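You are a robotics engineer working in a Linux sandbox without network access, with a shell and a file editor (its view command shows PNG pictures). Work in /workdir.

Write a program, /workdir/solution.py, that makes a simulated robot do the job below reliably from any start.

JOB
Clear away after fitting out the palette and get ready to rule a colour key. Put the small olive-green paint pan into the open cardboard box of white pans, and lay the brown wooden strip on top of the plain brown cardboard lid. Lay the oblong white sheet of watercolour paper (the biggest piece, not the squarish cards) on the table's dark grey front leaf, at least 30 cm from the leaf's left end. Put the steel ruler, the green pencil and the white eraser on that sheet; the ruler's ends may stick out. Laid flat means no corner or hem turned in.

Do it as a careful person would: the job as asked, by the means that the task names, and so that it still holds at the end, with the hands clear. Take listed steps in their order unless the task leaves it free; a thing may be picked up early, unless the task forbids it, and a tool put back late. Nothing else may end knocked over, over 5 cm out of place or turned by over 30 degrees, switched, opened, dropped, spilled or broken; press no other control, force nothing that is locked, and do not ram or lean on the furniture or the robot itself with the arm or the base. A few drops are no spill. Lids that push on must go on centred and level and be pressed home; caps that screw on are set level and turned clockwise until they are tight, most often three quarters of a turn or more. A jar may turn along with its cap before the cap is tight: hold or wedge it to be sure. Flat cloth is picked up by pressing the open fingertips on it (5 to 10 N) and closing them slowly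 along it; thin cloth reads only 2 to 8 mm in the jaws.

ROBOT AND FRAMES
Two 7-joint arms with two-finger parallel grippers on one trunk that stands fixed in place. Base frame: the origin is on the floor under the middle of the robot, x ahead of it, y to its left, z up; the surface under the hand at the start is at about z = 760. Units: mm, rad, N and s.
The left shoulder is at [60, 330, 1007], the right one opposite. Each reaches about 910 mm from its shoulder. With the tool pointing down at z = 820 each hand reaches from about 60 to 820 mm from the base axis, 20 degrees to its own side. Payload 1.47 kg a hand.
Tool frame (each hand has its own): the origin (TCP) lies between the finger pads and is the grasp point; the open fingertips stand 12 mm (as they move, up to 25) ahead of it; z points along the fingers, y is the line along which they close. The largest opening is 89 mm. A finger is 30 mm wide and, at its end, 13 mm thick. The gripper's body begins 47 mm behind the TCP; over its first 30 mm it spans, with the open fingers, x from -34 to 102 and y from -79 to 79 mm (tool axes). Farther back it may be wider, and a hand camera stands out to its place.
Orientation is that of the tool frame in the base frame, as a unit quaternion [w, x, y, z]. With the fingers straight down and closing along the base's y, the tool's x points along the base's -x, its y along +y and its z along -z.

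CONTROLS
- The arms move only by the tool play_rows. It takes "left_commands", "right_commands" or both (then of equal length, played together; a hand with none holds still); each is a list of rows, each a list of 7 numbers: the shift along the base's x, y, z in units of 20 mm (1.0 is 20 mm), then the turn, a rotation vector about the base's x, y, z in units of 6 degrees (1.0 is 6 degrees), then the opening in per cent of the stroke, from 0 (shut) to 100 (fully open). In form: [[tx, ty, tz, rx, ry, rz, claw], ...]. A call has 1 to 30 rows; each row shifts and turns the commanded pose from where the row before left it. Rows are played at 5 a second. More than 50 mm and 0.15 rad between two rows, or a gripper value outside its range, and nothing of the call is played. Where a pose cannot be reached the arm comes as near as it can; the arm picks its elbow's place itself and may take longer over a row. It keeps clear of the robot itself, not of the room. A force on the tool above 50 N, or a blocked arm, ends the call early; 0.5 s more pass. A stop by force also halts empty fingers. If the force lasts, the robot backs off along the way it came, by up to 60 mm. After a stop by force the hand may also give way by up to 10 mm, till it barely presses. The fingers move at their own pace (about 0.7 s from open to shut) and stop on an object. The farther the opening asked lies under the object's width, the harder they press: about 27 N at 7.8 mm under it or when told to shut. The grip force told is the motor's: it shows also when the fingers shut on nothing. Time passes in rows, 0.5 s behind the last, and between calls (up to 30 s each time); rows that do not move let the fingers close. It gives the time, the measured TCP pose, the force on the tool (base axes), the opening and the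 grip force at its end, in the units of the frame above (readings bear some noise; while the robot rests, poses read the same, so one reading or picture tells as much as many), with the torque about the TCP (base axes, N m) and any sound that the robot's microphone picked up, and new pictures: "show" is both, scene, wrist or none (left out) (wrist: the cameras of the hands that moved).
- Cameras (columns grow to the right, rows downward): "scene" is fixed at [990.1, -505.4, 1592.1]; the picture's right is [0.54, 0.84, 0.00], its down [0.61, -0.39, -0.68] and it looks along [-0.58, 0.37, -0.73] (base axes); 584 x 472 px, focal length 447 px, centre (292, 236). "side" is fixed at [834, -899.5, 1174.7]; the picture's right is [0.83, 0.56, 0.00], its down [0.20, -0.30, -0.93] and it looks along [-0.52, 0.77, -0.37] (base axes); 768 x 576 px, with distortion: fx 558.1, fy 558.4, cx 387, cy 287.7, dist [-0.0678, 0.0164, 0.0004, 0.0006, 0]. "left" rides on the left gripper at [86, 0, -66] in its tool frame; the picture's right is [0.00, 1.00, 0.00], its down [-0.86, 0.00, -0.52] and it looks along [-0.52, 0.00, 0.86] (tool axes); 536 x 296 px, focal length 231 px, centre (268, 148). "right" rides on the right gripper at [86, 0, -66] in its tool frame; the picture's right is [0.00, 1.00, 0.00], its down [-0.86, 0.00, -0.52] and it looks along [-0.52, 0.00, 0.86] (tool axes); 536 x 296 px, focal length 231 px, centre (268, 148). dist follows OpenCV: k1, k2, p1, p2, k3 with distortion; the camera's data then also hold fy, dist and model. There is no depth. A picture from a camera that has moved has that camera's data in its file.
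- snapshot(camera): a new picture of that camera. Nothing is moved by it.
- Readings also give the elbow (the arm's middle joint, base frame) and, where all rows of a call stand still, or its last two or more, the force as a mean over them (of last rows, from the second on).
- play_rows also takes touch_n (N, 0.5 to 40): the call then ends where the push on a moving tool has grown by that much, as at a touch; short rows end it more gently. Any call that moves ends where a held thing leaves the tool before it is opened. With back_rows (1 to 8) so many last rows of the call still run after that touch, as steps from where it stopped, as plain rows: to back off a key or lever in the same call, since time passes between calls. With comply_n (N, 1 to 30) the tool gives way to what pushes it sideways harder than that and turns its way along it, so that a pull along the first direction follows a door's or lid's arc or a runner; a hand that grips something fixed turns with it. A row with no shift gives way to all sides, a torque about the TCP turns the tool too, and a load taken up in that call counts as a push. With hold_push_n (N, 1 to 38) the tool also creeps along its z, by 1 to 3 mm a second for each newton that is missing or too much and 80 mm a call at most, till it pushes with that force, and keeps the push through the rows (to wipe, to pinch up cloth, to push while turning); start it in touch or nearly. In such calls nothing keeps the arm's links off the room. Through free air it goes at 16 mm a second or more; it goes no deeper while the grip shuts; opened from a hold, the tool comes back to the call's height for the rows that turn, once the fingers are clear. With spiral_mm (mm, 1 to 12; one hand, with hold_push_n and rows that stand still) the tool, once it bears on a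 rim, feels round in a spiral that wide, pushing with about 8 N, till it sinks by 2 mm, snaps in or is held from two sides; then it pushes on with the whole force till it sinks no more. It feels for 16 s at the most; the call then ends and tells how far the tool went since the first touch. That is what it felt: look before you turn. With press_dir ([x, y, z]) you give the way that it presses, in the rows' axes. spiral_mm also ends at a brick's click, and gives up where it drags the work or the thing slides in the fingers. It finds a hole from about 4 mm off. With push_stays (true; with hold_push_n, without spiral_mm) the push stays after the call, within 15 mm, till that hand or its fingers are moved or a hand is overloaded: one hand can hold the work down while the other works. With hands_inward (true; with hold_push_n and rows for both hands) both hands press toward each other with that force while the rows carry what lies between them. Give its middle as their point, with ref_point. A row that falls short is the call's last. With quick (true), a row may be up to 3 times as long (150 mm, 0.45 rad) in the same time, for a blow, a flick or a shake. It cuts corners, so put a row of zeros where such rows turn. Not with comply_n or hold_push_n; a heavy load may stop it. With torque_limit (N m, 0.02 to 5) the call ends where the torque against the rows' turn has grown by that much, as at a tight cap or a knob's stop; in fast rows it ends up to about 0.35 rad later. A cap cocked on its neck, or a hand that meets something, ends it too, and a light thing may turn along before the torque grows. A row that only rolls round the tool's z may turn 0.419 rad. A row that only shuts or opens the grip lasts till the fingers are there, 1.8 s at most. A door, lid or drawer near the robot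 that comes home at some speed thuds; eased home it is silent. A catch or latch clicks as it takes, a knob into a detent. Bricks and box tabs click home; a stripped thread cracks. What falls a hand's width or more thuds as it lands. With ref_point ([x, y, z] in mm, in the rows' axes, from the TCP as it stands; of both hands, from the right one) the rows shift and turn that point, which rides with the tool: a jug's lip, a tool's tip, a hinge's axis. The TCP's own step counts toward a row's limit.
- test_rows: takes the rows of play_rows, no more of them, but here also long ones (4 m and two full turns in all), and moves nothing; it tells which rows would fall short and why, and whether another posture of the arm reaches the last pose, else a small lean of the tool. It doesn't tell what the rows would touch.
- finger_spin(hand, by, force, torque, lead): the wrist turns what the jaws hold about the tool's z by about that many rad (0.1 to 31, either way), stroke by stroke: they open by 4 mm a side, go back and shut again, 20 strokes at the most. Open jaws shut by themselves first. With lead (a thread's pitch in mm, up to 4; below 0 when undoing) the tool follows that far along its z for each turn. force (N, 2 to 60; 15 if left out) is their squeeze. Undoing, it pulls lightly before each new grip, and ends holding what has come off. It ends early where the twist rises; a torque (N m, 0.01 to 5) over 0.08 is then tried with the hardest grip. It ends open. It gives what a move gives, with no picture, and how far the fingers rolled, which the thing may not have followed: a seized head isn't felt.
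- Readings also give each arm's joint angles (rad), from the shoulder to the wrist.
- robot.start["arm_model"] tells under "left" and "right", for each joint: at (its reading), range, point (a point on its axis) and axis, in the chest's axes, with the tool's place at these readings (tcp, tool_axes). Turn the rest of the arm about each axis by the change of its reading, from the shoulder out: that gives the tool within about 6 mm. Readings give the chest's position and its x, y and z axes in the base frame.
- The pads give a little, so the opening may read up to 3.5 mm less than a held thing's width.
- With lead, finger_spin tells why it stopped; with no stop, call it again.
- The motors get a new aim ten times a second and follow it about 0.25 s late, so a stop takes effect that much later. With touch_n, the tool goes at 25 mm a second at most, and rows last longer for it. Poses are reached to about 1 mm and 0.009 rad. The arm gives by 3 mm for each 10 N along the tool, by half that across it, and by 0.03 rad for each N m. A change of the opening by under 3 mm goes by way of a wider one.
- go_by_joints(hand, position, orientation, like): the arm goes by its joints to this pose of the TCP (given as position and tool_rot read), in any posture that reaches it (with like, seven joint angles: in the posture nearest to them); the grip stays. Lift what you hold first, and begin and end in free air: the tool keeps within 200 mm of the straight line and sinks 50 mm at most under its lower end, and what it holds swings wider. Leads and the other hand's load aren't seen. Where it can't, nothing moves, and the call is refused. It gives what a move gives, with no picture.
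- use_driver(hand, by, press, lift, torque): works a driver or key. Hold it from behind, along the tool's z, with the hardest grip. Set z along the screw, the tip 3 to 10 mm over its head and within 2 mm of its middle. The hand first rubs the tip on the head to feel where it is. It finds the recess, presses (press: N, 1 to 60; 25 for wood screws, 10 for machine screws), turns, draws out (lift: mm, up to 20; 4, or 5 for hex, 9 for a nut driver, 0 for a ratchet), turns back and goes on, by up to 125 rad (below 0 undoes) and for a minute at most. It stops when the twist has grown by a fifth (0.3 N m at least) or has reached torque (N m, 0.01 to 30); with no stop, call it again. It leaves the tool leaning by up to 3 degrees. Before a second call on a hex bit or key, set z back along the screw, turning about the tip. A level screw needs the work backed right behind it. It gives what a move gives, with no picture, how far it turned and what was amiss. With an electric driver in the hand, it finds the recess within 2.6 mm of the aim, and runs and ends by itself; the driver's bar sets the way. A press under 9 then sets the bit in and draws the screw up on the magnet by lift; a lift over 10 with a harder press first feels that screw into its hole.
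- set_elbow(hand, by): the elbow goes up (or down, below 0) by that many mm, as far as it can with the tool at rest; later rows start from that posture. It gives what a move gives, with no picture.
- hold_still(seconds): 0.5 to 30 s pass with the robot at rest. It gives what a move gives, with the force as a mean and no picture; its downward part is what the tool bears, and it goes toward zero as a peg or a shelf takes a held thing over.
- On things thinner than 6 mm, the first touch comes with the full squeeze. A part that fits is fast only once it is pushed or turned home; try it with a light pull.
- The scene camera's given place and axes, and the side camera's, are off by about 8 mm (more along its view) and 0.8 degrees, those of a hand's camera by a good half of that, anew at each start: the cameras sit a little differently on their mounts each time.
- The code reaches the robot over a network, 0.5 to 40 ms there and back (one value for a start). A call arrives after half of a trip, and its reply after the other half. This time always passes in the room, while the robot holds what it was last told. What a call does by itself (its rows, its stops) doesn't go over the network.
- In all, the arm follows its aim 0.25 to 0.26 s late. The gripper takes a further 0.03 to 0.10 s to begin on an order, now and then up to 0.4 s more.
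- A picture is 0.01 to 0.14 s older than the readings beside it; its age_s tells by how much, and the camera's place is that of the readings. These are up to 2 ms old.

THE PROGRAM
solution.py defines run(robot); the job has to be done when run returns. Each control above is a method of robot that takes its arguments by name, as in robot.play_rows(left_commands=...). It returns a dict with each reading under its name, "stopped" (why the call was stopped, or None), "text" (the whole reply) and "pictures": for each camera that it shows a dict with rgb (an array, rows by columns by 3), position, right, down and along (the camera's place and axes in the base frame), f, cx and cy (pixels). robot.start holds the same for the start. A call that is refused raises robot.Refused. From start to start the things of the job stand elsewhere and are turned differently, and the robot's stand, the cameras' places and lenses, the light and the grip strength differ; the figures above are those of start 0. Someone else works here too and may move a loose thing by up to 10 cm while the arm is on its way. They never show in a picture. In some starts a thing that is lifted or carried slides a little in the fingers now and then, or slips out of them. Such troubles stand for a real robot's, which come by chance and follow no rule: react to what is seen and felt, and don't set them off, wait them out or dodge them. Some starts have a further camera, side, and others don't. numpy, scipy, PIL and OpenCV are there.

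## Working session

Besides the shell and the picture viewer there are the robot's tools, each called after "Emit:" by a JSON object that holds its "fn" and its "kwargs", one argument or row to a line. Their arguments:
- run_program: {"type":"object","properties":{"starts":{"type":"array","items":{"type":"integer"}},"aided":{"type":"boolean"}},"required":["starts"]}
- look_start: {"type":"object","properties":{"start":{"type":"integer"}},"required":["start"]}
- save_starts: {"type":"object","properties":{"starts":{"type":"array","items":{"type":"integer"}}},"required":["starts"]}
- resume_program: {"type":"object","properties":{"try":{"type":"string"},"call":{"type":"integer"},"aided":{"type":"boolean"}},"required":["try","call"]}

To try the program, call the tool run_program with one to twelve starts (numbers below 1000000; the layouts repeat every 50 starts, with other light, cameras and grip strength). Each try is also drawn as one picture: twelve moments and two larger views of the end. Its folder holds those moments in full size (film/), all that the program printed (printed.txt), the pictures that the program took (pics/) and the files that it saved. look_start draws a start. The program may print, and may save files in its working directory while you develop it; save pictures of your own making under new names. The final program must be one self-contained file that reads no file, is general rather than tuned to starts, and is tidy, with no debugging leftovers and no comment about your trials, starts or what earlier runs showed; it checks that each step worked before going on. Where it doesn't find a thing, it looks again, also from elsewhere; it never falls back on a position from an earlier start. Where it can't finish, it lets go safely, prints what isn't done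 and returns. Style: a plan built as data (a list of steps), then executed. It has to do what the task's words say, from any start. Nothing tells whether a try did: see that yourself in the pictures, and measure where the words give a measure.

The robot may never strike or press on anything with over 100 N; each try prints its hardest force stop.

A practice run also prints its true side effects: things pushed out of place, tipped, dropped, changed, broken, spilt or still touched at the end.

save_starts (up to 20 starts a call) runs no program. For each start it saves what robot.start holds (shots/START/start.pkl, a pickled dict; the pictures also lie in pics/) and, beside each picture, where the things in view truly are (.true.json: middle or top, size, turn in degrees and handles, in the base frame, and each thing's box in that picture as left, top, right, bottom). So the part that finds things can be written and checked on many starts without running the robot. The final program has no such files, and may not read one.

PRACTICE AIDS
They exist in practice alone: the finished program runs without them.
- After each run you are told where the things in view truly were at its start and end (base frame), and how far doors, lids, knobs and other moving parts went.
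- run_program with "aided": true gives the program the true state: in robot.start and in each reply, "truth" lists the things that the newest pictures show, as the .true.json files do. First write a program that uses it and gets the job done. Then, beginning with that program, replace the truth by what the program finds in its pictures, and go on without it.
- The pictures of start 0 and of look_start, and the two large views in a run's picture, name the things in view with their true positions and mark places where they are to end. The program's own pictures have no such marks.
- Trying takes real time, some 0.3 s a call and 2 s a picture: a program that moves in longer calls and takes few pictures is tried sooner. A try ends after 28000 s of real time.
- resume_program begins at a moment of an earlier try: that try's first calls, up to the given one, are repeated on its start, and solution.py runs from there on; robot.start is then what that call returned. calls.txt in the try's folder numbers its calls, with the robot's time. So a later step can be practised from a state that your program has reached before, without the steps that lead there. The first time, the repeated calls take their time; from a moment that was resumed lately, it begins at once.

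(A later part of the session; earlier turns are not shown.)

```bash
cd /workdir; mkdir -p tools; cat > tools/truth.py <<'E'
import json,glob,pickle,numpy as np
def truth(s):
    out={}
    for f in sorted(glob.glob(f'/workdir/shots/{s}/pics/*.true.json')):
        for t in json.load(open(f))['things']:
            key=t['name']
            if key in('full pan','half pan'):
                if t['centre'][0]<520 and t['foot_top_z'][0]<762 : key='pan'
                else: key=key+str(t['centre'])
            out.setdefault(key,t)
    return out
def start(s): return pickle.load(open(f'/workdir/shots/{s}/start.pkl','rb'))
E
cd tools; python3 -c "
from truth import *
for n in ['pan','cardboard box','wooden strip','cardboard box lid','watercolour paper sheet','table front leaf','steel ruler','pencil','eraser']:
    print(n)
    for s in range(30):
        t=truth(s).get(n)
        if t: print('  ',s,{k:v for k,v in t.items() if k not in('name','box')})
        else: print('  ',s,None)
"
```

```text
pan
   0 {'centre': [394.0, -537.0, 765.0], 'size': [19.0, 30.0, 10.0], 'yaw': 43.0, 'tilt': 0, 'foot_top_z': [760.0, 770.0]}
   1 {'centre': [403.0, -461.0, 765.0], 'size': [19.0, 30.0, 10.0], 'yaw': -104.0, 'tilt': 0, 'foot_top_z': [760.0, 770.0]}
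   2 {'centre': [480.0, -230.0, 765.0], 'size': [19.0, 30.0, 10.0], 'yaw': 130.0, 'tilt': 0, 'foot_top_z': [760.0, 770.0]}
   3 {'centre': [490.0, -289.0, 765.0], 'size': [19.0, 30.0, 10.0], 'yaw': 29.0, 'tilt': 0, 'foot_top_z': [760.0, 770.0]}
   4 None
   5 {'centre': [487.0, -346.0, 765.0], 'size': [19.0, 30.0, 10.0], 'yaw': -17.0, 'tilt': 0, 'foot_top_z': [760.0, 770.0]}
   6 None
   7 {'centre': [379.0, -286.0, 765.0], 'size': [19.0, 30.0, 10.0], 'yaw': -157.0, 'tilt': 0, 'foot_top_z': [760.0, 770.0]}
   8 {'centre': [498.0, -487.0, 765.0], 'size': [19.0, 30.0, 10.0], 'yaw': -71.0, 'tilt': 0, 'foot_top_z': [760.0, 770.0]}
   9 {'centre': [447.0, -499.0, 765.0], 'size': [19.0, 30.0, 10.0], 'yaw': -89.0, 'tilt': 0, 'foot_top_z': [760.0, 770.0]}
   10 {'centre': [500.0, -518.0, 765.0], 'size': [19.0, 30.0, 10.0], 'yaw': 43.0, 'tilt': 0, 'foot_top_z': [760.0, 770.0]}
   11 None
   12 {'centre': [512.0, -17.0, 765.0], 'size': [19.0, 30.0, 10.0], 'yaw': 34.0, 'tilt': 0, 'foot_top_z': [760.0, 770.0]}
   13 None
   14 {'centre': [479.0, -231.0, 765.0], 'size': [19.0, 30.0, 10.0], 'yaw': -17.0, 'tilt': 0, 'foot_top_z': [760.0, 770.0]}
   15 None
   16 {'centre': [401.0, -297.0, 765.0], 'size': [19.0, 30.0, 10.0], 'yaw': -45.0, 'tilt': 0, 'foot_top_z': [760.0, 770.0]}
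   17 {'centre': [436.0, -18.0, 765.0], 'size': [19.0, 30.0, 10.0], 'yaw': 61.0, 'tilt': 0, 'foot_top_z': [760.0, 770.0]}
   18 {'centre': [498.0, -159.0, 765.0], 'size': [19.0, 30.0, 10.0], 'yaw': 2.0, 'tilt': 0, 'foot_top_z': [760.0, 770.0]}
   19 {'centre': [496.0, -380.0, 765.0], 'size': [19.0, 30.0, 10.0], 'yaw': 11.0, 'tilt': 0, 'foot_top_z': [760.0, 770.0]}
   20 {'centre': [351.0, -167.0, 765.0], 'size': [19.0, 30.0, 10.0], 'yaw': 92.0, 'tilt': 0, 'foot_top_z': [760.0, 770.0]}
   21 None
   22 {'centre': [488.0, -362.0, 765.0], 'size': [19.0, 30.0, 10.0], 'yaw': 68.0, 'tilt': 0, 'foot_top_z': [760.0, 770.0]}
   23 {'centre': [504.0, -422.0, 765.0], 'size': [19.0, 30.0, 10.0], 'yaw': 145.0, 'tilt': 0, 'foot_top_z': [760.0, 770.0]}
   24 None
   25 {'centre': [444.0, -163.0, 765.0], 'size': [19.0, 30.0, 10.0], 'yaw': 62.0, 'tilt': 0, 'foot_top_z': [760.0, 770.0]}
   26 {'centre': [464.0, -595.0, 765.0], 'size': [19.0, 30.0, 10.0], 'yaw': -116.0, 'tilt': 0, 'foot_top_z': [760.0, 770.0]}
   27 {'centre': [502.0, -51.0, 765.0], 'size': [19.0, 30.0, 10.0], 'yaw': -6.0, 'tilt': 0, 'foot_top_z': [760.0, 770.0]}
   28 {'centre': [511.0, -437.0, 765.0], 'size': [19.0, 30.0, 10.0], 'yaw': 171.0, 'tilt': 0, 'foot_top_z': [760.0, 770.0]}
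   29 None
cardboard box
   0 {'centre': [585.0, -336.0, 779.0], 'size': [98.0, 112.0, 34.0], 'yaw': -177.0, 'tilt': 0, 'foot_top_z': [762.0, 796.0]}
   1 {'centre': [603.0, -374.0, 779.0], 'size': [98.0, 112.0, 34.0], 'yaw': -16.0, 'tilt': 0, 'foot_top_z': [762.0, 796.0]}
   2 {'centre': [698.0, -369.0, 779.0], 'size': [98.0, 112.0, 34.0], 'yaw': 146.0, 'tilt': 0, 'foot_top_z': [762.0, 796.0]}
   3 {'centre': [684.0, -448.0, 779.0], 'size': [98.0, 112.0, 34.0], 'yaw': 177.0, 'tilt': 0, 'foot_top_z': [762.0, 796.0]}
   4 {'centre': [675.0, -419.0, 779.0], 'size': [98.0, 112.0, 34.0], 'yaw': 3.0, 'tilt': 0, 'foot_top_z': [762.0, 796.0]}
   5 {'centre': [647.0, -286.0, 779.0], 'size': [98.0, 112.0, 34.0], 'yaw': -112.0, 'tilt': 0, 'foot_top_z': [762.0, 796.0]}
   6 {'centre': [692.0, -399.0, 779.0], 'size': [98.0, 112.0, 34.0], 'yaw': -87.0, 'tilt': 0, 'foot_top_z': [762.0, 796.0]}
   7 {'centre': [584.0, -434.0, 779.0], 'size': [98.0, 112.0, 34.0], 'yaw': -86.0, 'tilt': 0, 'foot_top_z': [762.0, 796.0]}
   8 {'centre': [708.0, -334.0, 779.0], 'size': [98.0, 112.0, 34.0], 'yaw': -180.0, 'tilt': 0, 'foot_top_z': [762.0, 796.0]}
   9 {'centre': [708.0, -333.0, 779.0], 'size': [98.0, 112.0, 34.0], 'yaw': 66.0, 'tilt': 0, 'foot_top_z': [762.0, 796.0]}
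   10 {'centre': [723.0, -306.0, 779.0], 'size': [98.0, 112.0, 34.0], 'yaw': 0.0, 'tilt': 0, 'foot_top_z': [762.0, 796.0]}
   11 {'centre': [749.0, -414.0, 779.0], 'size': [98.0, 112.0, 34.0], 'yaw': -92.0, 'tilt': 0, 'foot_top_z': [762.0, 796.0]}
   12 {'centre': [698.0, -195.0, 779.0], 'size': [98.0, 112.0, 34.0], 'yaw': -148.0, 'tilt': 0, 'foot_top_z': [762.0, 796.0]}
   13 {'centre': [761.0, -309.0, 779.0], 'size': [98.0, 112.0, 34.0], 'yaw': -5.0, 'tilt': 0, 'foot_top_z': [762.0, 796.0]}
   14 {'centre': [676.0, -169.0, 779.0], 'size': [98.0, 112.0, 34.0], 'yaw': -104.0, 'tilt': 0, 'foot_top_z': [762.0, 796.0]}
   15 {'centre': [760.0, -370.0, 779.0], 'size': [98.0, 112.0, 34.0], 'yaw': 171.0, 'tilt': 0, 'foot_top_z': [762.0, 796.0]}
   16 {'centre': [749.0, -355.0, 779.0], 'size': [98.0, 112.0, 34.0], 'yaw': -142.0, 'tilt': 0, 'foot_top_z': [762.0, 796.0]}
   17 {'centre': [587.0, -218.0, 779.0], 'size': [98.0, 112.0, 34.0], 'yaw': -111.0, 'tilt': 0, 'foot_top_z': [762.0, 796.0]}
   18 {'centre': [804.0, -273.0, 779.0], 'size': [98.0, 112.0, 34.0], 'yaw': 115.0, 'tilt': 0, 'foot_top_z': [762.0, 796.0]}
   19 {'centre': [682.0, -355.0, 779.0], 'size': [98.0, 112.0, 34.0], 'yaw': -66.0, 'tilt': 0, 'foot_top_z': [762.0, 796.0]}
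   20 {'centre': [646.0, -315.0, 779.0], 'size': [98.0, 112.0, 34.0], 'yaw': 129.0, 'tilt': 0, 'foot_top_z': [762.0, 796.0]}
   21 {'centre': [698.0, -289.0, 779.0], 'size': [98.0, 112.0, 34.0], 'yaw': 21.0, 'tilt': 0, 'foot_top_z': [762.0, 796.0]}
   22 {'centre': [689.0, -368.0, 779.0], 'size': [98.0, 112.0, 34.0], 'yaw': -46.0, 'tilt': 0, 'foot_top_z': [762.0, 796.0]}
   23 {'centre': [634.0, -337.0, 779.0], 'size': [98.0, 112.0, 34.0], 'yaw': 147.0, 'tilt': 0, 'foot_top_z': [762.0, 796.0]}
   24 {'centre': [648.0, -292.0, 779.0], 'size': [98.0, 112.0, 34.0], 'yaw': 100.0, 'tilt': 0, 'foot_top_z': [762.0, 796.0]}
   25 {'centre': [626.0, -382.0, 779.0], 'size': [98.0, 112.0, 34.0], 'yaw': -143.0, 'tilt': 0, 'foot_top_z': [762.0, 796.0]}
   26 {'centre': [646.0, -399.0, 779.0], 'size': [98.0, 112.0, 34.0], 'yaw': 153.0, 'tilt': 0, 'foot_top_z': [762.0, 796.0]}
   27 {'centre': [701.0, -227.0, 779.0], 'size': [98.0, 112.0, 34.0], 'yaw': -32.0, 'tilt': 0, 'foot_top_z': [762.0, 796.0]}
   28 {'centre': [670.0, -314.0, 779.0], 'size': [98.0, 112.0, 34.0], 'yaw': -69.0, 'tilt': 0, 'foot_top_z': [762.0, 796.0]}
   29 {'centre': [642.0, -402.0, 779.0], 'size': [98.0, 112.0, 34.0], 'yaw': 76.0, 'tilt': 0, 'foot_top_z': [762.0, 796.0]}
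wooden strip
   0 {'centre': [589.0, -223.0, 767.0], 'size': [108.0, 15.0, 10.0], 'yaw': 17.0, 'tilt': 0, 'foot_top_z': [762.0, 772.0]}
   1 {'centre': [579.0, -169.0, 767.0], 'size': [108.0, 15.0, 10.0], 'yaw': 66.0, 'tilt': 0, 'foot_top_z': [762.0, 772.0]}
   2 {'centre': [700.0, -230.0, 767.0], 'size': [108.0, 15.0, 10.0], 'yaw': 107.0, 'tilt': 0, 'foot_top_z': [762.0, 772.0]}
   3 {'centre': [627.0, -122.0, 767.0], 'size': [108.0, 15.0, 10.0], 'yaw': -82.0, 'tilt': 0, 'foot_top_z': [762.0, 772.0]}
   4 {'centre': [620.0, -159.0, 767.0], 'size': [108.0, 15.0, 10.0], 'yaw': -3.0, 'tilt': 0, 'foot_top_z': [762.0, 772.0]}
   5 {'centre': [633.0, -144.0, 767.0], 'size': [108.0, 15.0, 10.0], 'yaw': -99.0, 'tilt': 0, 'foot_top_z': [762.0, 772.0]}
   6 {'centre': [705.0, -58.0, 767.0], 'size': [108.0, 15.0, 10.0], 'yaw': 96.0, 'tilt': 0, 'foot_top_z': [762.0, 772.0]}
   7 {'centre': [708.0, -270.0, 767.0], 'size': [108.0, 15.0, 10.0], 'yaw': 160.0, 'tilt': 0, 'foot_top_z': [762.0, 772.0]}
   8 {'centre': [639.0, -94.0, 767.0], 'size': [108.0, 15.0, 10.0], 'yaw': -89.0, 'tilt': 0, 'foot_top_z': [762.0, 772.0]}
   9 {'centre': [684.0, -197.0, 767.0], 'size': [108.0, 15.0, 10.0], 'yaw': 46.0, 'tilt': 0, 'foot_top_z': [762.0, 772.0]}
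   10 {'centre': [600.0, -173.0, 767.0], 'size': [108.0, 15.0, 10.0], 'yaw': 83.0, 'tilt': 0, 'foot_top_z': [762.0, 772.0]}
   11 {'centre': [685.0, -100.0, 767.0], 'size': [108.0, 15.0, 10.0], 'yaw': -90.0, 'tilt': 0, 'foot_top_z': [762.0, 772.0]}
   12 {'centre': [699.0, -11.0, 767.0], 'size': [108.0, 15.0, 10.0], 'yaw': 103.0, 'tilt': 0, 'foot_top_z': [762.0, 772.0]}
   13 {'centre': [685.0, -84.0, 767.0], 'size': [108.0, 15.0, 10.0], 'yaw': -106.0, 'tilt': 0, 'foot_top_z': [762.0, 772.0]}
   14 {'centre': [585.0, -50.0, 767.0], 'size': [108.0, 15.0, 10.0], 'yaw': -90.0, 'tilt': 0, 'foot_top_z': [762.0, 772.0]}
   15 {'centre': [670.0, -179.0, 767.0], 'size': [108.0, 15.0, 10.0], 'yaw': 78.0, 'tilt': 0, 'foot_top_z': [762.0, 772.0]}
   16 {'centre': [787.0, -181.0, 767.0], 'size': [108.0, 15.0, 10.0], 'yaw': 154.0, 'tilt': 0, 'foot_top_z': [762.0, 772.0]}
   17 {'centre': [585.0, -50.0, 767.0], 'size': [108.0, 15.0, 10.0], 'yaw': -90.0, 'tilt': 0, 'foot_top_z': [762.0, 772.0]}
   18 {'centre': [672.0, -284.0, 767.0], 'size': [108.0, 15.0, 10.0], 'yaw': -87.0, 'tilt': 0, 'foot_top_z': [762.0, 772.0]}
   19 {'centre': [725.0, -240.0, 767.0], 'size': [108.0, 15.0, 10.0], 'yaw': 161.0, 'tilt': 0, 'foot_top_z': [762.0, 772.0]}
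   20 {'centre': [612.0, -222.0, 767.0], 'size': [108.0, 15.0, 10.0], 'yaw': 179.0, 'tilt': 0, 'foot_top_z': [762.0, 772.0]}
   21 {'centre': [635.0, -150.0, 767.0], 'size': [108.0, 15.0, 10.0], 'yaw': -90.0, 'tilt': 0, 'foot_top_z': [762.0, 772.0]}
   22 {'centre': [635.0, -100.0, 767.0], 'size': [108.0, 15.0, 10.0], 'yaw': -90.0, 'tilt': 0, 'foot_top_z': [762.0, 772.0]}
   23 {'centre': [586.0, -73.0, 767.0], 'size': [108.0, 15.0, 10.0], 'yaw': -67.0, 'tilt': 0, 'foot_top_z': [762.0, 772.0]}
   24 {'centre': [620.0, -72.0, 767.0], 'size': [108.0, 15.0, 10.0], 'yaw': 55.0, 'tilt': 0, 'foot_top_z': [762.0, 772.0]}
   25 {'centre': [567.0, -165.0, 767.0], 'size': [108.0, 15.0, 10.0], 'yaw': 55.0, 'tilt': 0, 'foot_top_z': [762.0, 772.0]}
   26 {'centre': [576.0, -209.0, 767.0], 'size': [108.0, 15.0, 10.0], 'yaw': 174.0, 'tilt': 0, 'foot_top_z': [762.0, 772.0]}
   27 {'centre': [685.0, -50.0, 767.0], 'size': [108.0, 15.0, 10.0], 'yaw': -90.0, 'tilt': 0, 'foot_top_z': [762.0, 772.0]}
   28 {'centre': [635.0, -100.0, 767.0], 'size': [108.0, 15.0, 10.0], 'yaw': -90.0, 'tilt': 0, 'foot_top_z': [762.0, 772.0]}
   29 {'centre': [775.0, -227.0, 767.0], 'size': [108.0, 15.0, 10.0], 'yaw': -173.0, 'tilt': 0, 'foot_top_z': [762.0, 772.0]}
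cardboard box lid
   0 {'centre': [644.0, -117.0, 772.0], 'size': [104.0, 118.0, 20.0], 'yaw': 101.0, 'tilt': 0, 'foot_top_z': [762.0, 782.0]}
   1 {'centre': [681.0, -98.0, 772.0], 'size': [104.0, 118.0, 20.0], 'yaw': -172.0, 'tilt': 0, 'foot_top_z': [762.0, 782.0]}
   2 {'centre': [740.0, -80.0, 772.0], 'size': [104.0, 118.0, 20.0], 'yaw': -90.0, 'tilt': 0, 'foot_top_z': [762.0, 782.0]}
   3 {'centre': [740.0, -130.0, 772.0], 'size': [104.0, 118.0, 20.0], 'yaw': -90.0, 'tilt': 0, 'foot_top_z': [762.0, 782.0]}
   4 {'centre': [670.0, -55.0, 772.0], 'size': [104.0, 118.0, 20.0], 'yaw': -146.0, 'tilt': 0, 'foot_top_z': [762.0, 782.0]}
   5 {'centre': [740.0, -80.0, 772.0], 'size': [104.0, 118.0, 20.0], 'yaw': -90.0, 'tilt': 0, 'foot_top_z': [762.0, 782.0]}
   6 {'centre': [727.0, -231.0, 772.0], 'size': [104.0, 118.0, 20.0], 'yaw': 177.0, 'tilt': 0, 'foot_top_z': [762.0, 782.0]}
   7 {'centre': [674.0, -62.0, 772.0], 'size': [104.0, 118.0, 20.0], 'yaw': -70.0, 'tilt': 0, 'foot_top_z': [762.0, 782.0]}
   8 {'centre': [734.0, -185.0, 772.0], 'size': [104.0, 118.0, 20.0], 'yaw': -19.0, 'tilt': 0, 'foot_top_z': [762.0, 782.0]}
   9 {'centre': [731.0, -55.0, 772.0], 'size': [104.0, 118.0, 20.0], 'yaw': -110.0, 'tilt': 0, 'foot_top_z': [762.0, 782.0]}
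   10 {'centre': [719.0, -49.0, 772.0], 'size': [104.0, 118.0, 20.0], 'yaw': -49.0, 'tilt': 0, 'foot_top_z': [762.0, 782.0]}
   11 {'centre': [722.0, -231.0, 772.0], 'size': [104.0, 118.0, 20.0], 'yaw': 80.0, 'tilt': 0, 'foot_top_z': [762.0, 782.0]}
   12 {'centre': [790.0, -30.0, 772.0], 'size': [104.0, 118.0, 20.0], 'yaw': -90.0, 'tilt': 0, 'foot_top_z': [762.0, 782.0]}
   13 {'centre': [790.0, -80.0, 772.0], 'size': [104.0, 118.0, 20.0], 'yaw': -90.0, 'tilt': 0, 'foot_top_z': [762.0, 782.0]}
   14 {'centre': [690.0, -30.0, 772.0], 'size': [104.0, 118.0, 20.0], 'yaw': -90.0, 'tilt': 0, 'foot_top_z': [762.0, 782.0]}
   15 {'centre': [788.0, -153.0, 772.0], 'size': [104.0, 118.0, 20.0], 'yaw': -6.0, 'tilt': 0, 'foot_top_z': [762.0, 782.0]}
   16 {'centre': [703.0, -48.0, 772.0], 'size': [104.0, 118.0, 20.0], 'yaw': 6.0, 'tilt': 0, 'foot_top_z': [762.0, 782.0]}
   17 {'centre': [676.0, -46.0, 772.0], 'size': [104.0, 118.0, 20.0], 'yaw': -162.0, 'tilt': 0, 'foot_top_z': [762.0, 782.0]}
   18 {'centre': [784.0, -115.0, 772.0], 'size': [104.0, 118.0, 20.0], 'yaw': -168.0, 'tilt': 0, 'foot_top_z': [762.0, 782.0]}
   19 {'centre': [740.0, -130.0, 772.0], 'size': [104.0, 118.0, 20.0], 'yaw': -90.0, 'tilt': 0, 'foot_top_z': [762.0, 782.0]}
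   20 {'centre': [615.0, -94.0, 772.0], 'size': [104.0, 118.0, 20.0], 'yaw': 72.0, 'tilt': 0, 'foot_top_z': [762.0, 782.0]}
   21 {'centre': [731.0, -101.0, 772.0], 'size': [104.0, 118.0, 20.0], 'yaw': -99.0, 'tilt': 0, 'foot_top_z': [762.0, 782.0]}
   22 {'centre': [721.0, -120.0, 772.0], 'size': [104.0, 118.0, 20.0], 'yaw': 10.0, 'tilt': 0, 'foot_top_z': [762.0, 782.0]}
   23 {'centre': [692.0, -119.0, 772.0], 'size': [104.0, 118.0, 20.0], 'yaw': -90.0, 'tilt': 0, 'foot_top_z': [762.0, 782.0]}
   24 {'centre': [741.0, -58.0, 772.0], 'size': [104.0, 118.0, 20.0], 'yaw': -85.0, 'tilt': 0, 'foot_top_z': [762.0, 782.0]}
   25 {'centre': [674.0, -99.0, 772.0], 'size': [104.0, 118.0, 20.0], 'yaw': 0.0, 'tilt': 0, 'foot_top_z': [762.0, 782.0]}
   26 {'centre': [628.0, -100.0, 772.0], 'size': [104.0, 118.0, 20.0], 'yaw': -56.0, 'tilt': 0, 'foot_top_z': [762.0, 782.0]}
   27 {'centre': [790.0, -30.0, 772.0], 'size': [104.0, 118.0, 20.0], 'yaw': -90.0, 'tilt': 0, 'foot_top_z': [762.0, 782.0]}
   28 {'centre': [727.0, -53.0, 772.0], 'size': [104.0, 118.0, 20.0], 'yaw': 156.0, 'tilt': 0, 'foot_top_z': [762.0, 782.0]}
   29 {'centre': [721.0, -113.0, 772.0], 'size': [104.0, 118.0, 20.0], 'yaw': 88.0, 'tilt': 0, 'foot_top_z': [762.0, 782.0]}
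watercolour paper sheet
   0 {'centre': [695.0, 200.0, 760.0], 'corners': [[761.0, 112.0, 760.0], [754.0, 292.0, 760.0], [629.0, 288.0, 760.0], [636.0, 108.0, 760.0]], 'top_z': 760.0}
   1 {'centre': [695.0, 150.0, 760.0], 'corners': [[761.0, 62.0, 760.0], [754.0, 242.0, 760.0], [629.0, 238.0, 760.0], [636.0, 58.0, 760.0]], 'top_z': 760.0}
   2 {'centre': [745.0, 200.0, 760.0], 'corners': [[811.0, 112.0, 760.0], [804.0, 292.0, 760.0], [679.0, 288.0, 760.0], [686.0, 108.0, 760.0]], 'top_z': 760.0}
   3 {'centre': [745.0, 150.0, 760.0], 'corners': [[811.0, 62.0, 760.0], [804.0, 242.0, 760.0], [679.0, 238.0, 760.0], [686.0, 58.0, 760.0]], 'top_z': 760.0}
   4 {'centre': [695.0, 200.0, 760.0], 'corners': [[761.0, 112.0, 760.0], [754.0, 292.0, 760.0], [629.0, 288.0, 760.0], [636.0, 108.0, 760.0]], 'top_z': 760.0}
   5 {'centre': [745.0, 200.0, 760.0], 'corners': [[811.0, 112.0, 760.0], [804.0, 292.0, 760.0], [679.0, 288.0, 760.0], [686.0, 108.0, 760.0]], 'top_z': 760.0}
< truncated lines 132-145 >
...86.0, 58.0, 760.0]], 'top_z': 760.0}
   20 {'centre': [695.0, 200.0, 760.0], 'corners': [[761.0, 112.0, 760.0], [754.0, 292.0, 760.0], [629.0, 288.0, 760.0], [636.0, 108.0, 760.0]], 'top_z': 760.0}
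   21 {'centre': [745.0, 150.0, 760.0], 'corners': [[811.0, 62.0, 760.0], [804.0, 242.0, 760.0], [679.0, 238.0, 760.0], [686.0, 58.0, 760.0]], 'top_z': 760.0}
   22 {'centre': [745.0, 200.0, 760.0], 'corners': [[811.0, 112.0, 760.0], [804.0, 292.0, 760.0], [679.0, 288.0, 760.0], [686.0, 108.0, 760.0]], 'top_z': 760.0}
   23 {'centre': [695.0, 200.0, 760.0], 'corners': [[761.0, 112.0, 760.0], [754.0, 292.0, 760.0], [629.0, 288.0, 760.0], [636.0, 108.0, 760.0]], 'top_z': 760.0}
   24 {'centre': [745.0, 200.0, 760.0], 'corners': [[811.0, 112.0, 760.0], [804.0, 292.0, 760.0], [679.0, 288.0, 760.0], [686.0, 108.0, 760.0]], 'top_z': 760.0}
   25 {'centre': [695.0, 200.0, 760.0], 'corners': [[761.0, 112.0, 760.0], [754.0, 292.0, 760.0], [629.0, 288.0, 760.0], [636.0, 108.0, 760.0]], 'top_z': 760.0}
   26 {'centre': [695.0, 150.0, 760.0], 'corners': [[761.0, 62.0, 760.0], [754.0, 242.0, 760.0], [629.0, 238.0, 760.0], [636.0, 58.0, 760.0]], 'top_z': 760.0}
   27 {'centre': [795.0, 250.0, 760.0], 'corners': [[861.0, 162.0, 760.0], [854.0, 342.0, 760.0], [729.0, 338.0, 760.0], [736.0, 158.0, 760.0]], 'top_z': 760.0}
   28 {'centre': [745.0, 200.0, 760.0], 'corners': [[811.0, 112.0, 760.0], [804.0, 292.0, 760.0], [679.0, 288.0, 760.0], [686.0, 108.0, 760.0]], 'top_z': 760.0}
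   29 {'centre': [745.0, 200.0, 760.0], 'corners': [[811.0, 112.0, 760.0], [804.0, 292.0, 760.0], [679.0, 288.0, 760.0], [686.0, 108.0, 760.0]], 'top_z': 760.0}
table front leaf
   0 {'top': [391.0, -150.0, 760.0], 'size': [1200.0, 256.0], 'yaw': -90.0}
   1 {'top': [391.0, -200.0, 760.0], 'size': [1200.0, 256.0], 'yaw': -90.0}
   2 {'top': [441.0, -150.0, 760.0], 'size': [1200.0, 256.0], 'yaw': -90.0}
   3 {'top': [441.0, -200.0, 760.0], 'size': [1200.0, 256.0], 'yaw': -90.0}
   4 {'top': [391.0, -150.0, 760.0], 'size': [1200.0, 256.0], 'yaw': -90.0}
   5 {'top': [441.0, -150.0, 760.0], 'size': [1200.0, 256.0], 'yaw': -90.0}
   6 {'top': [491.0, -150.0, 760.0], 'size': [1200.0, 256.0], 'yaw': -90.0}
   7 {'top': [391.0, -150.0, 760.0], 'size': [1200.0, 256.0], 'yaw': -90.0}
   8 {'top': [441.0, -200.0, 760.0], 'size': [1200.0, 256.0], 'yaw': -90.0}
   9 {'top': [441.0, -150.0, 760.0], 'size': [1200.0, 256.0], 'yaw': -90.0}
   10 {'top': [441.0, -150.0, 760.0], 'size': [1200.0, 256.0], 'yaw': -90.0}
   11 {'top': [491.0, -150.0, 760.0], 'size': [1200.0, 256.0], 'yaw': -90.0}
   12 {'top': [491.0, -100.0, 760.0], 'size': [1200.0, 256.0], 'yaw': -90.0}
   13 {'top': [491.0, -150.0, 760.0], 'size': [1200.0, 256.0], 'yaw': -90.0}
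   14 {'top': [391.0, -100.0, 760.0], 'size': [1200.0, 256.0], 'yaw': -90.0}
   15 {'top': [491.0, -200.0, 760.0], 'size': [1200.0, 256.0], 'yaw': -90.0}
   16 {'top': [491.0, -150.0, 760.0], 'size': [1200.0, 256.0], 'yaw': -90.0}
   17 {'top': [391.0, -100.0, 760.0], 'size': [1200.0, 256.0], 'yaw': -90.0}
   18 {'top': [491.0, -150.0, 760.0], 'size': [1200.0, 256.0], 'yaw': -90.0}
   19 {'top': [441.0, -200.0, 760.0], 'size': [1200.0, 256.0], 'yaw': -90.0}
   20 {'top': [391.0, -150.0, 760.0], 'size': [1200.0, 256.0], 'yaw': -90.0}
   21 {'top': [441.0, -200.0, 760.0], 'size': [1200.0, 256.0], 'yaw': -90.0}
   22 {'top': [441.0, -150.0, 760.0], 'size': [1200.0, 256.0], 'yaw': -90.0}
   23 {'top': [391.0, -150.0, 760.0], 'size': [1200.0, 256.0], 'yaw': -90.0}
   24 {'top': [441.0, -150.0, 760.0], 'size': [1200.0, 256.0], 'yaw': -90.0}
   25 {'top': [391.0, -150.0, 760.0], 'size': [1200.0, 256.0], 'yaw': -90.0}
   26 {'top': [391.0, -200.0, 760.0], 'size': [1200.0, 256.0], 'yaw': -90.0}
   27 {'top': [491.0, -100.0, 760.0], 'size': [1200.0, 256.0], 'yaw': -90.0}
   28 {'top': [441.0, -150.0, 760.0], 'size': [1200.0, 256.0], 'yaw': -90.0}
   29 {'top': [441.0, -150.0, 760.0], 'size': [1200.0, 256.0], 'yaw': -90.0}
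steel ruler
   0 {'centre': [560.0, 200.0, 761.0], 'size': [315.0, 30.0, 2.0], 'yaw': -90.0, 'tilt': 0, 'foot_top_z': [760.0, 763.0]}
   1 {'centre': [547.0, 109.0, 761.0], 'size': [315.0, 30.0, 2.0], 'yaw': 69.0, 'tilt': 0, 'foot_top_z': [760.0, 762.0]}
   2 {'centre': [646.0, 222.0, 761.0], 'size': [315.0, 30.0, 2.0], 'yaw': -84.0, 'tilt': 0, 'foot_top_z': [760.0, 762.0]}
   3 {'centre': [632.0, 118.0, 762.0], 'size': [315.0, 30.0, 2.0], 'yaw': -88.0, 'tilt': 0, 'foot_top_z': [760.0, 764.0]}
   4 {'centre': [539.0, 369.0, 761.0], 'size': [315.0, 30.0, 2.0], 'yaw': 1.0, 'tilt': 0, 'foot_top_z': [760.0, 762.0]}
   5 {'centre': [601.0, 377.0, 761.0], 'size': [315.0, 30.0, 2.0], 'yaw': 11.0, 'tilt': 0, 'foot_top_z': [760.0, 762.0]}
   6 {'centre': [684.0, 164.0, 762.0], 'size': [315.0, 30.0, 2.0], 'yaw': -79.0, 'tilt': 0, 'foot_top_z': [760.0, 764.0]}
   7 {'centre': [590.0, 194.0, 761.0], 'size': [315.0, 30.0, 2.0], 'yaw': 96.0, 'tilt': 0, 'foot_top_z': [760.0, 763.0]}
   8 {'centre': [610.0, 150.0, 761.0], 'size': [315.0, 30.0, 2.0], 'yaw': -90.0, 'tilt': 0, 'foot_top_z': [760.0, 763.0]}
   9 {'centre': [618.0, 213.0, 761.0], 'size': [315.0, 30.0, 2.0], 'yaw': -74.0, 'tilt': 0, 'foot_top_z': [760.0, 762.0]}
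   10 {'centre': [654.0, 242.0, 761.0], 'size': [315.0, 30.0, 2.0], 'yaw': 87.0, 'tilt': 0, 'foot_top_z': [760.0, 762.0]}
   11 {'centre': [631.0, 339.0, 761.0], 'size': [315.0, 30.0, 2.0], 'yaw': 171.0, 'tilt': 0, 'foot_top_z': [760.0, 762.0]}
   12 {'centre': [644.0, 212.0, 761.0], 'size': [315.0, 30.0, 2.0], 'yaw': -100.0, 'tilt': 0, 'foot_top_z': [760.0, 762.0]}
   13 {'centre': [660.0, 200.0, 761.0], 'size': [315.0, 30.0, 2.0], 'yaw': -90.0, 'tilt': 0, 'foot_top_z': [760.0, 763.0]}
   14 {'centre': [578.0, 316.0, 761.0], 'size': [315.0, 30.0, 2.0], 'yaw': -87.0, 'tilt': 0, 'foot_top_z': [760.0, 762.0]}
   15 {'centre': [660.0, 150.0, 761.0], 'size': [315.0, 30.0, 2.0], 'yaw': -90.0, 'tilt': 0, 'foot_top_z': [760.0, 763.0]}
   16 {'centre': [651.0, 219.0, 761.0], 'size': [315.0, 30.0, 2.0], 'yaw': 86.0, 'tilt': 0, 'foot_top_z': [760.0, 762.0]}
   17 {'centre': [536.0, 212.0, 762.0], 'size': [315.0, 30.0, 2.0], 'yaw': 95.0, 'tilt': 0, 'foot_top_z': [760.0, 764.0]}
   18 {'centre': [664.0, 241.0, 761.0], 'size': [315.0, 30.0, 2.0], 'yaw': -74.0, 'tilt': 0, 'foot_top_z': [760.0, 762.0]}
   19 {'centre': [610.0, 150.0, 761.0], 'size': [315.0, 30.0, 2.0], 'yaw': -90.0, 'tilt': 0, 'foot_top_z': [760.0, 763.0]}
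   20 {'centre': [560.0, 200.0, 761.0], 'size': [315.0, 30.0, 2.0], 'yaw': -90.0, 'tilt': 0, 'foot_top_z': [760.0, 763.0]}
   21 {'centre': [597.0, 178.0, 761.0], 'size': [315.0, 30.0, 2.0], 'yaw': 82.0, 'tilt': 0, 'foot_top_z': [760.0, 762.0]}
   22 {'centre': [658.0, 322.0, 761.0], 'size': [315.0, 30.0, 2.0], 'yaw': -179.0, 'tilt': 0, 'foot_top_z': [760.0, 762.0]}
   23 {'centre': [590.0, 253.0, 761.0], 'size': [315.0, 30.0, 2.0], 'yaw': 87.0, 'tilt': 0, 'foot_top_z': [760.0, 762.0]}
   24 {'centre': [598.0, 205.0, 761.0], 'size': [315.0, 30.0, 2.0], 'yaw': -85.0, 'tilt': 0, 'foot_top_z': [760.0, 762.0]}
   25 {'centre': [576.0, 257.0, 761.0], 'size': [315.0, 30.0, 2.0], 'yaw': -96.0, 'tilt': 0, 'foot_top_z': [760.0, 762.0]}
   26 {'centre': [544.0, 215.0, 761.0], 'size': [315.0, 30.0, 2.0], 'yaw': -70.0, 'tilt': 0, 'foot_top_z': [760.0, 762.0]}
   27 {'centre': [677.0, 282.0, 761.0], 'size': [315.0, 30.0, 2.0], 'yaw': -90.0, 'tilt': 0, 'foot_top_z': [760.0, 762.0]}
   28 {'centre': [610.0, 200.0, 761.0], 'size': [315.0, 30.0, 2.0], 'yaw': -90.0, 'tilt': 0, 'foot_top_z': [760.0, 763.0]}
   29 {'centre': [597.0, 173.0, 761.0], 'size': [315.0, 30.0, 2.0], 'yaw': -101.0, 'tilt': 0, 'foot_top_z': [760.0, 762.0]}
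pencil
   0 {'centre': [392.0, 413.0, 764.0], 'size': [173.0, 7.0, 8.0], 'yaw': -104.0, 'tilt': 0, 'foot_top_z': [760.0, 768.0]}
   1 {'centre': [328.0, 120.0, 764.0], 'size': [173.0, 7.0, 8.0], 'yaw': -86.0, 'tilt': 0, 'foot_top_z': [760.0, 768.0]}
   2 {'centre': [525.0, 199.0, 764.0], 'size': [173.0, 7.0, 8.0], 'yaw': -110.0, 'tilt': 0, 'foot_top_z': [760.0, 768.0]}
   3 {'centre': [410.0, 9.0, 764.0], 'size': [173.0, 7.0, 8.0], 'yaw': -52.0, 'tilt': 0, 'foot_top_z': [760.0, 768.0]}
   4 {'centre': [469.0, 7.0, 764.0], 'size': [173.0, 7.0, 8.0], 'yaw': 50.0, 'tilt': 0, 'foot_top_z': [760.0, 768.0]}
   5 {'centre': [457.0, 67.0, 764.0], 'size': [173.0, 7.0, 8.0], 'yaw': 22.0, 'tilt': 0, 'foot_top_z': [760.0, 768.0]}
   6 {'centre': [404.0, 348.0, 764.0], 'size': [173.0, 7.0, 8.0], 'yaw': -113.0, 'tilt': 0, 'foot_top_z': [760.0, 768.0]}
   7 {'centre': [407.0, 104.0, 764.0], 'size': [173.0, 7.0, 8.0], 'yaw': 168.0, 'tilt': 0, 'foot_top_z': [760.0, 768.0]}
   8 {'centre': [486.0, 306.0, 764.0], 'size': [173.0, 7.0, 8.0], 'yaw': 56.0, 'tilt': 0, 'foot_top_z': [760.0, 768.0]}
   9 {'centre': [477.0, 11.0, 764.0], 'size': [173.0, 7.0, 8.0], 'yaw': -166.0, 'tilt': 0, 'foot_top_z': [760.0, 768.0]}
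   10 {'centre': [456.0, 434.0, 764.0], 'size': [173.0, 7.0, 8.0], 'yaw': -77.0, 'tilt': 0, 'foot_top_z': [760.0, 768.0]}
   11 {'centre': [433.0, 82.0, 764.0], 'size': [173.0, 7.0, 8.0], 'yaw': 110.0, 'tilt': 0, 'foot_top_z': [760.0, 768.0]}
   12 {'centre': [488.0, 467.0, 764.0], 'size': [173.0, 7.0, 8.0], 'yaw': 43.0, 'tilt': 0, 'foot_top_z': [760.0, 768.0]}
   13 {'centre': [543.0, 101.0, 764.0], 'size': [173.0, 7.0, 8.0], 'yaw': 172.0, 'tilt': 0, 'foot_top_z': [760.0, 768.0]}
   14 {'centre': [471.0, 283.0, 764.0], 'size': [173.0, 7.0, 8.0], 'yaw': 77.0, 'tilt': 0, 'foot_top_z': [760.0, 768.0]}
   15 {'centre': [571.0, 230.0, 764.0], 'size': [173.0, 7.0, 8.0], 'yaw': -82.0, 'tilt': 0, 'foot_top_z': [760.0, 768.0]}
   16 {'centre': [518.0, -44.0, 764.0], 'size': [173.0, 7.0, 8.0], 'yaw': -151.0, 'tilt': 0, 'foot_top_z': [760.0, 768.0]}
   17 {'centre': [362.0, 292.0, 764.0], 'size': [173.0, 7.0, 8.0], 'yaw': 127.0, 'tilt': 0, 'foot_top_z': [760.0, 768.0]}
   18 {'centre': [548.0, 374.0, 764.0], 'size': [173.0, 7.0, 8.0], 'yaw': -63.0, 'tilt': 0, 'foot_top_z': [760.0, 768.0]}
   19 {'centre': [509.0, 311.0, 764.0], 'size': [173.0, 7.0, 8.0], 'yaw': -89.0, 'tilt': 0, 'foot_top_z': [760.0, 768.0]}
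   20 {'centre': [394.0, 265.0, 764.0], 'size': [173.0, 7.0, 8.0], 'yaw': 122.0, 'tilt': 0, 'foot_top_z': [760.0, 768.0]}
   21 {'centre': [430.0, 266.0, 764.0], 'size': [173.0, 7.0, 8.0], 'yaw': -95.0, 'tilt': 0, 'foot_top_z': [760.0, 768.0]}
   22 {'centre': [480.0, 55.0, 764.0], 'size': [173.0, 7.0, 8.0], 'yaw': 37.0, 'tilt': 0, 'foot_top_z': [760.0, 768.0]}
   23 {'centre': [344.0, 271.0, 764.0], 'size': [173.0, 7.0, 8.0], 'yaw': -50.0, 'tilt': 0, 'foot_top_z': [760.0, 768.0]}
   24 {'centre': [385.0, -23.0, 764.0], 'size': [173.0, 7.0, 8.0], 'yaw': 138.0, 'tilt': 0, 'foot_top_z': [760.0, 768.0]}
   25 {'centre': [296.0, 275.0, 764.0], 'size': [173.0, 7.0, 8.0], 'yaw': 63.0, 'tilt': 0, 'foot_top_z': [760.0, 768.0]}
   26 {'centre': [322.0, 362.0, 764.0], 'size': [173.0, 7.0, 8.0], 'yaw': -48.0, 'tilt': 0, 'foot_top_z': [760.0, 768.0]}
   27 {'centre': [626.0, 152.0, 764.0], 'size': [173.0, 7.0, 8.0], 'yaw': -98.0, 'tilt': 0, 'foot_top_z': [760.0, 768.0]}
   28 {'centre': [384.0, 141.0, 764.0], 'size': [173.0, 7.0, 8.0], 'yaw': -139.0, 'tilt': 0, 'foot_top_z': [760.0, 768.0]}
   29 {'centre': [407.0, 19.0, 764.0], 'size': [173.0, 7.0, 8.0], 'yaw': -106.0, 'tilt': 0, 'foot_top_z': [760.0, 768.0]}
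eraser
   0 {'centre': [355.0, 125.0, 766.0], 'size': [62.0, 22.0, 12.0], 'yaw': -74.0, 'tilt': 0, 'foot_top_z': [760.0, 772.0]}
   1 {'centre': [425.0, -13.0, 766.0], 'size': [62.0, 22.0, 12.0], 'yaw': -165.0, 'tilt': 0, 'foot_top_z': [760.0, 772.0]}
   2 {'centre': [543.0, 309.0, 766.0], 'size': [62.0, 22.0, 12.0], 'yaw': 176.0, 'tilt': 0, 'foot_top_z': [760.0, 772.0]}
   3 {'centre': [462.0, 329.0, 766.0], 'size': [62.0, 22.0, 12.0], 'yaw': 8.0, 'tilt': 0, 'foot_top_z': [760.0, 772.0]}
   4 {'centre': [326.0, 326.0, 766.0], 'size': [62.0, 22.0, 12.0], 'yaw': 15.0, 'tilt': 0, 'foot_top_z': [760.0, 772.0]}
   5 {'centre': [324.0, 57.0, 766.0], 'size': [62.0, 22.0, 12.0], 'yaw': 103.0, 'tilt': 0, 'foot_top_z': [760.0, 772.0]}
   6 {'centre': [556.0, 87.0, 766.0], 'size': [62.0, 22.0, 12.0], 'yaw': -7.0, 'tilt': 0, 'foot_top_z': [760.0, 772.0]}
   7 {'centre': [456.0, 413.0, 766.0], 'size': [62.0, 22.0, 12.0], 'yaw': 47.0, 'tilt': 0, 'foot_top_z': [760.0, 772.0]}
   8 {'centre': [551.0, 1.0, 766.0], 'size': [62.0, 22.0, 12.0], 'yaw': 71.0, 'tilt': 0, 'foot_top_z': [760.0, 772.0]}
   9 {'centre': [369.0, 282.0, 766.0], 'size': [62.0, 22.0, 12.0], 'yaw': 13.0, 'tilt': 0, 'foot_top_z': [760.0, 772.0]}
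   10 {'centre': [432.0, 137.0, 766.0], 'size': [62.0, 22.0, 12.0], 'yaw': 168.0, 'tilt': 0, 'foot_top_z': [760.0, 772.0]}
   11 {'centre': [381.0, 355.0, 766.0], 'size': [62.0, 22.0, 12.0], 'yaw': 48.0, 'tilt': 0, 'foot_top_z': [760.0, 772.0]}
   12 {'centre': [509.0, 347.0, 766.0], 'size': [62.0, 22.0, 12.0], 'yaw': -44.0, 'tilt': 0, 'foot_top_z': [760.0, 772.0]}
   13 {'centre': [402.0, 77.0, 766.0], 'size': [62.0, 22.0, 12.0], 'yaw': 66.0, 'tilt': 0, 'foot_top_z': [760.0, 772.0]}
   14 {'centre': [290.0, 255.0, 766.0], 'size': [62.0, 22.0, 12.0], 'yaw': 123.0, 'tilt': 0, 'foot_top_z': [760.0, 772.0]}
   15 {'centre': [390.0, 301.0, 766.0], 'size': [62.0, 22.0, 12.0], 'yaw': -22.0, 'tilt': 0, 'foot_top_z': [760.0, 772.0]}
   16 {'centre': [572.0, 311.0, 766.0], 'size': [62.0, 22.0, 12.0], 'yaw': 44.0, 'tilt': 0, 'foot_top_z': [760.0, 772.0]}
   17 {'centre': [421.0, 47.0, 766.0], 'size': [62.0, 22.0, 12.0], 'yaw': -13.0, 'tilt': 0, 'foot_top_z': [760.0, 772.0]}
   18 {'centre': [457.0, 191.0, 766.0], 'size': [62.0, 22.0, 12.0], 'yaw': -139.0, 'tilt': 0, 'foot_top_z': [760.0, 772.0]}
   19 {'centre': [399.0, 19.0, 766.0], 'size': [62.0, 22.0, 12.0], 'yaw': -39.0, 'tilt': 0, 'foot_top_z': [760.0, 772.0]}
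   20 {'centre': [330.0, 10.0, 766.0], 'size': [62.0, 22.0, 12.0], 'yaw': 145.0, 'tilt': 0, 'foot_top_z': [760.0, 772.0]}
   21 {'centre': [509.0, 249.0, 766.0], 'size': [62.0, 22.0, 12.0], 'yaw': -1.0, 'tilt': 0, 'foot_top_z': [760.0, 772.0]}
   22 {'centre': [391.0, 410.0, 766.0], 'size': [62.0, 22.0, 12.0], 'yaw': -131.0, 'tilt': 0, 'foot_top_z': [760.0, 772.0]}
   23 {'centre': [386.0, 64.0, 766.0], 'size': [62.0, 22.0, 12.0], 'yaw': -137.0, 'tilt': 0, 'foot_top_z': [760.0, 772.0]}
   24 {'centre': [416.0, 203.0, 766.0], 'size': [62.0, 22.0, 12.0], 'yaw': -177.0, 'tilt': 0, 'foot_top_z': [760.0, 772.0]}
   25 {'centre': [501.0, 100.0, 766.0], 'size': [62.0, 22.0, 12.0], 'yaw': 104.0, 'tilt': 0, 'foot_top_z': [760.0, 772.0]}
   26 {'centre': [400.0, 97.0, 766.0], 'size': [62.0, 22.0, 12.0], 'yaw': 149.0, 'tilt': 0, 'foot_top_z': [760.0, 772.0]}
   27 {'centre': [492.0, 141.0, 766.0], 'size': [62.0, 22.0, 12.0], 'yaw': 54.0, 'tilt': 0, 'foot_top_z': [760.0, 772.0]}
   28 {'centre': [478.0, 369.0, 766.0], 'size': [62.0, 22.0, 12.0], 'yaw': -130.0, 'tilt': 0, 'foot_top_z': [760.0, 772.0]}
   29 {'centre': [369.0, 309.0, 766.0], 'size': [62.0, 22.0, 12.0], 'yaw': -95.0, 'tilt': 0, 'foot_top_z': [760.0, 772.0]}
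```

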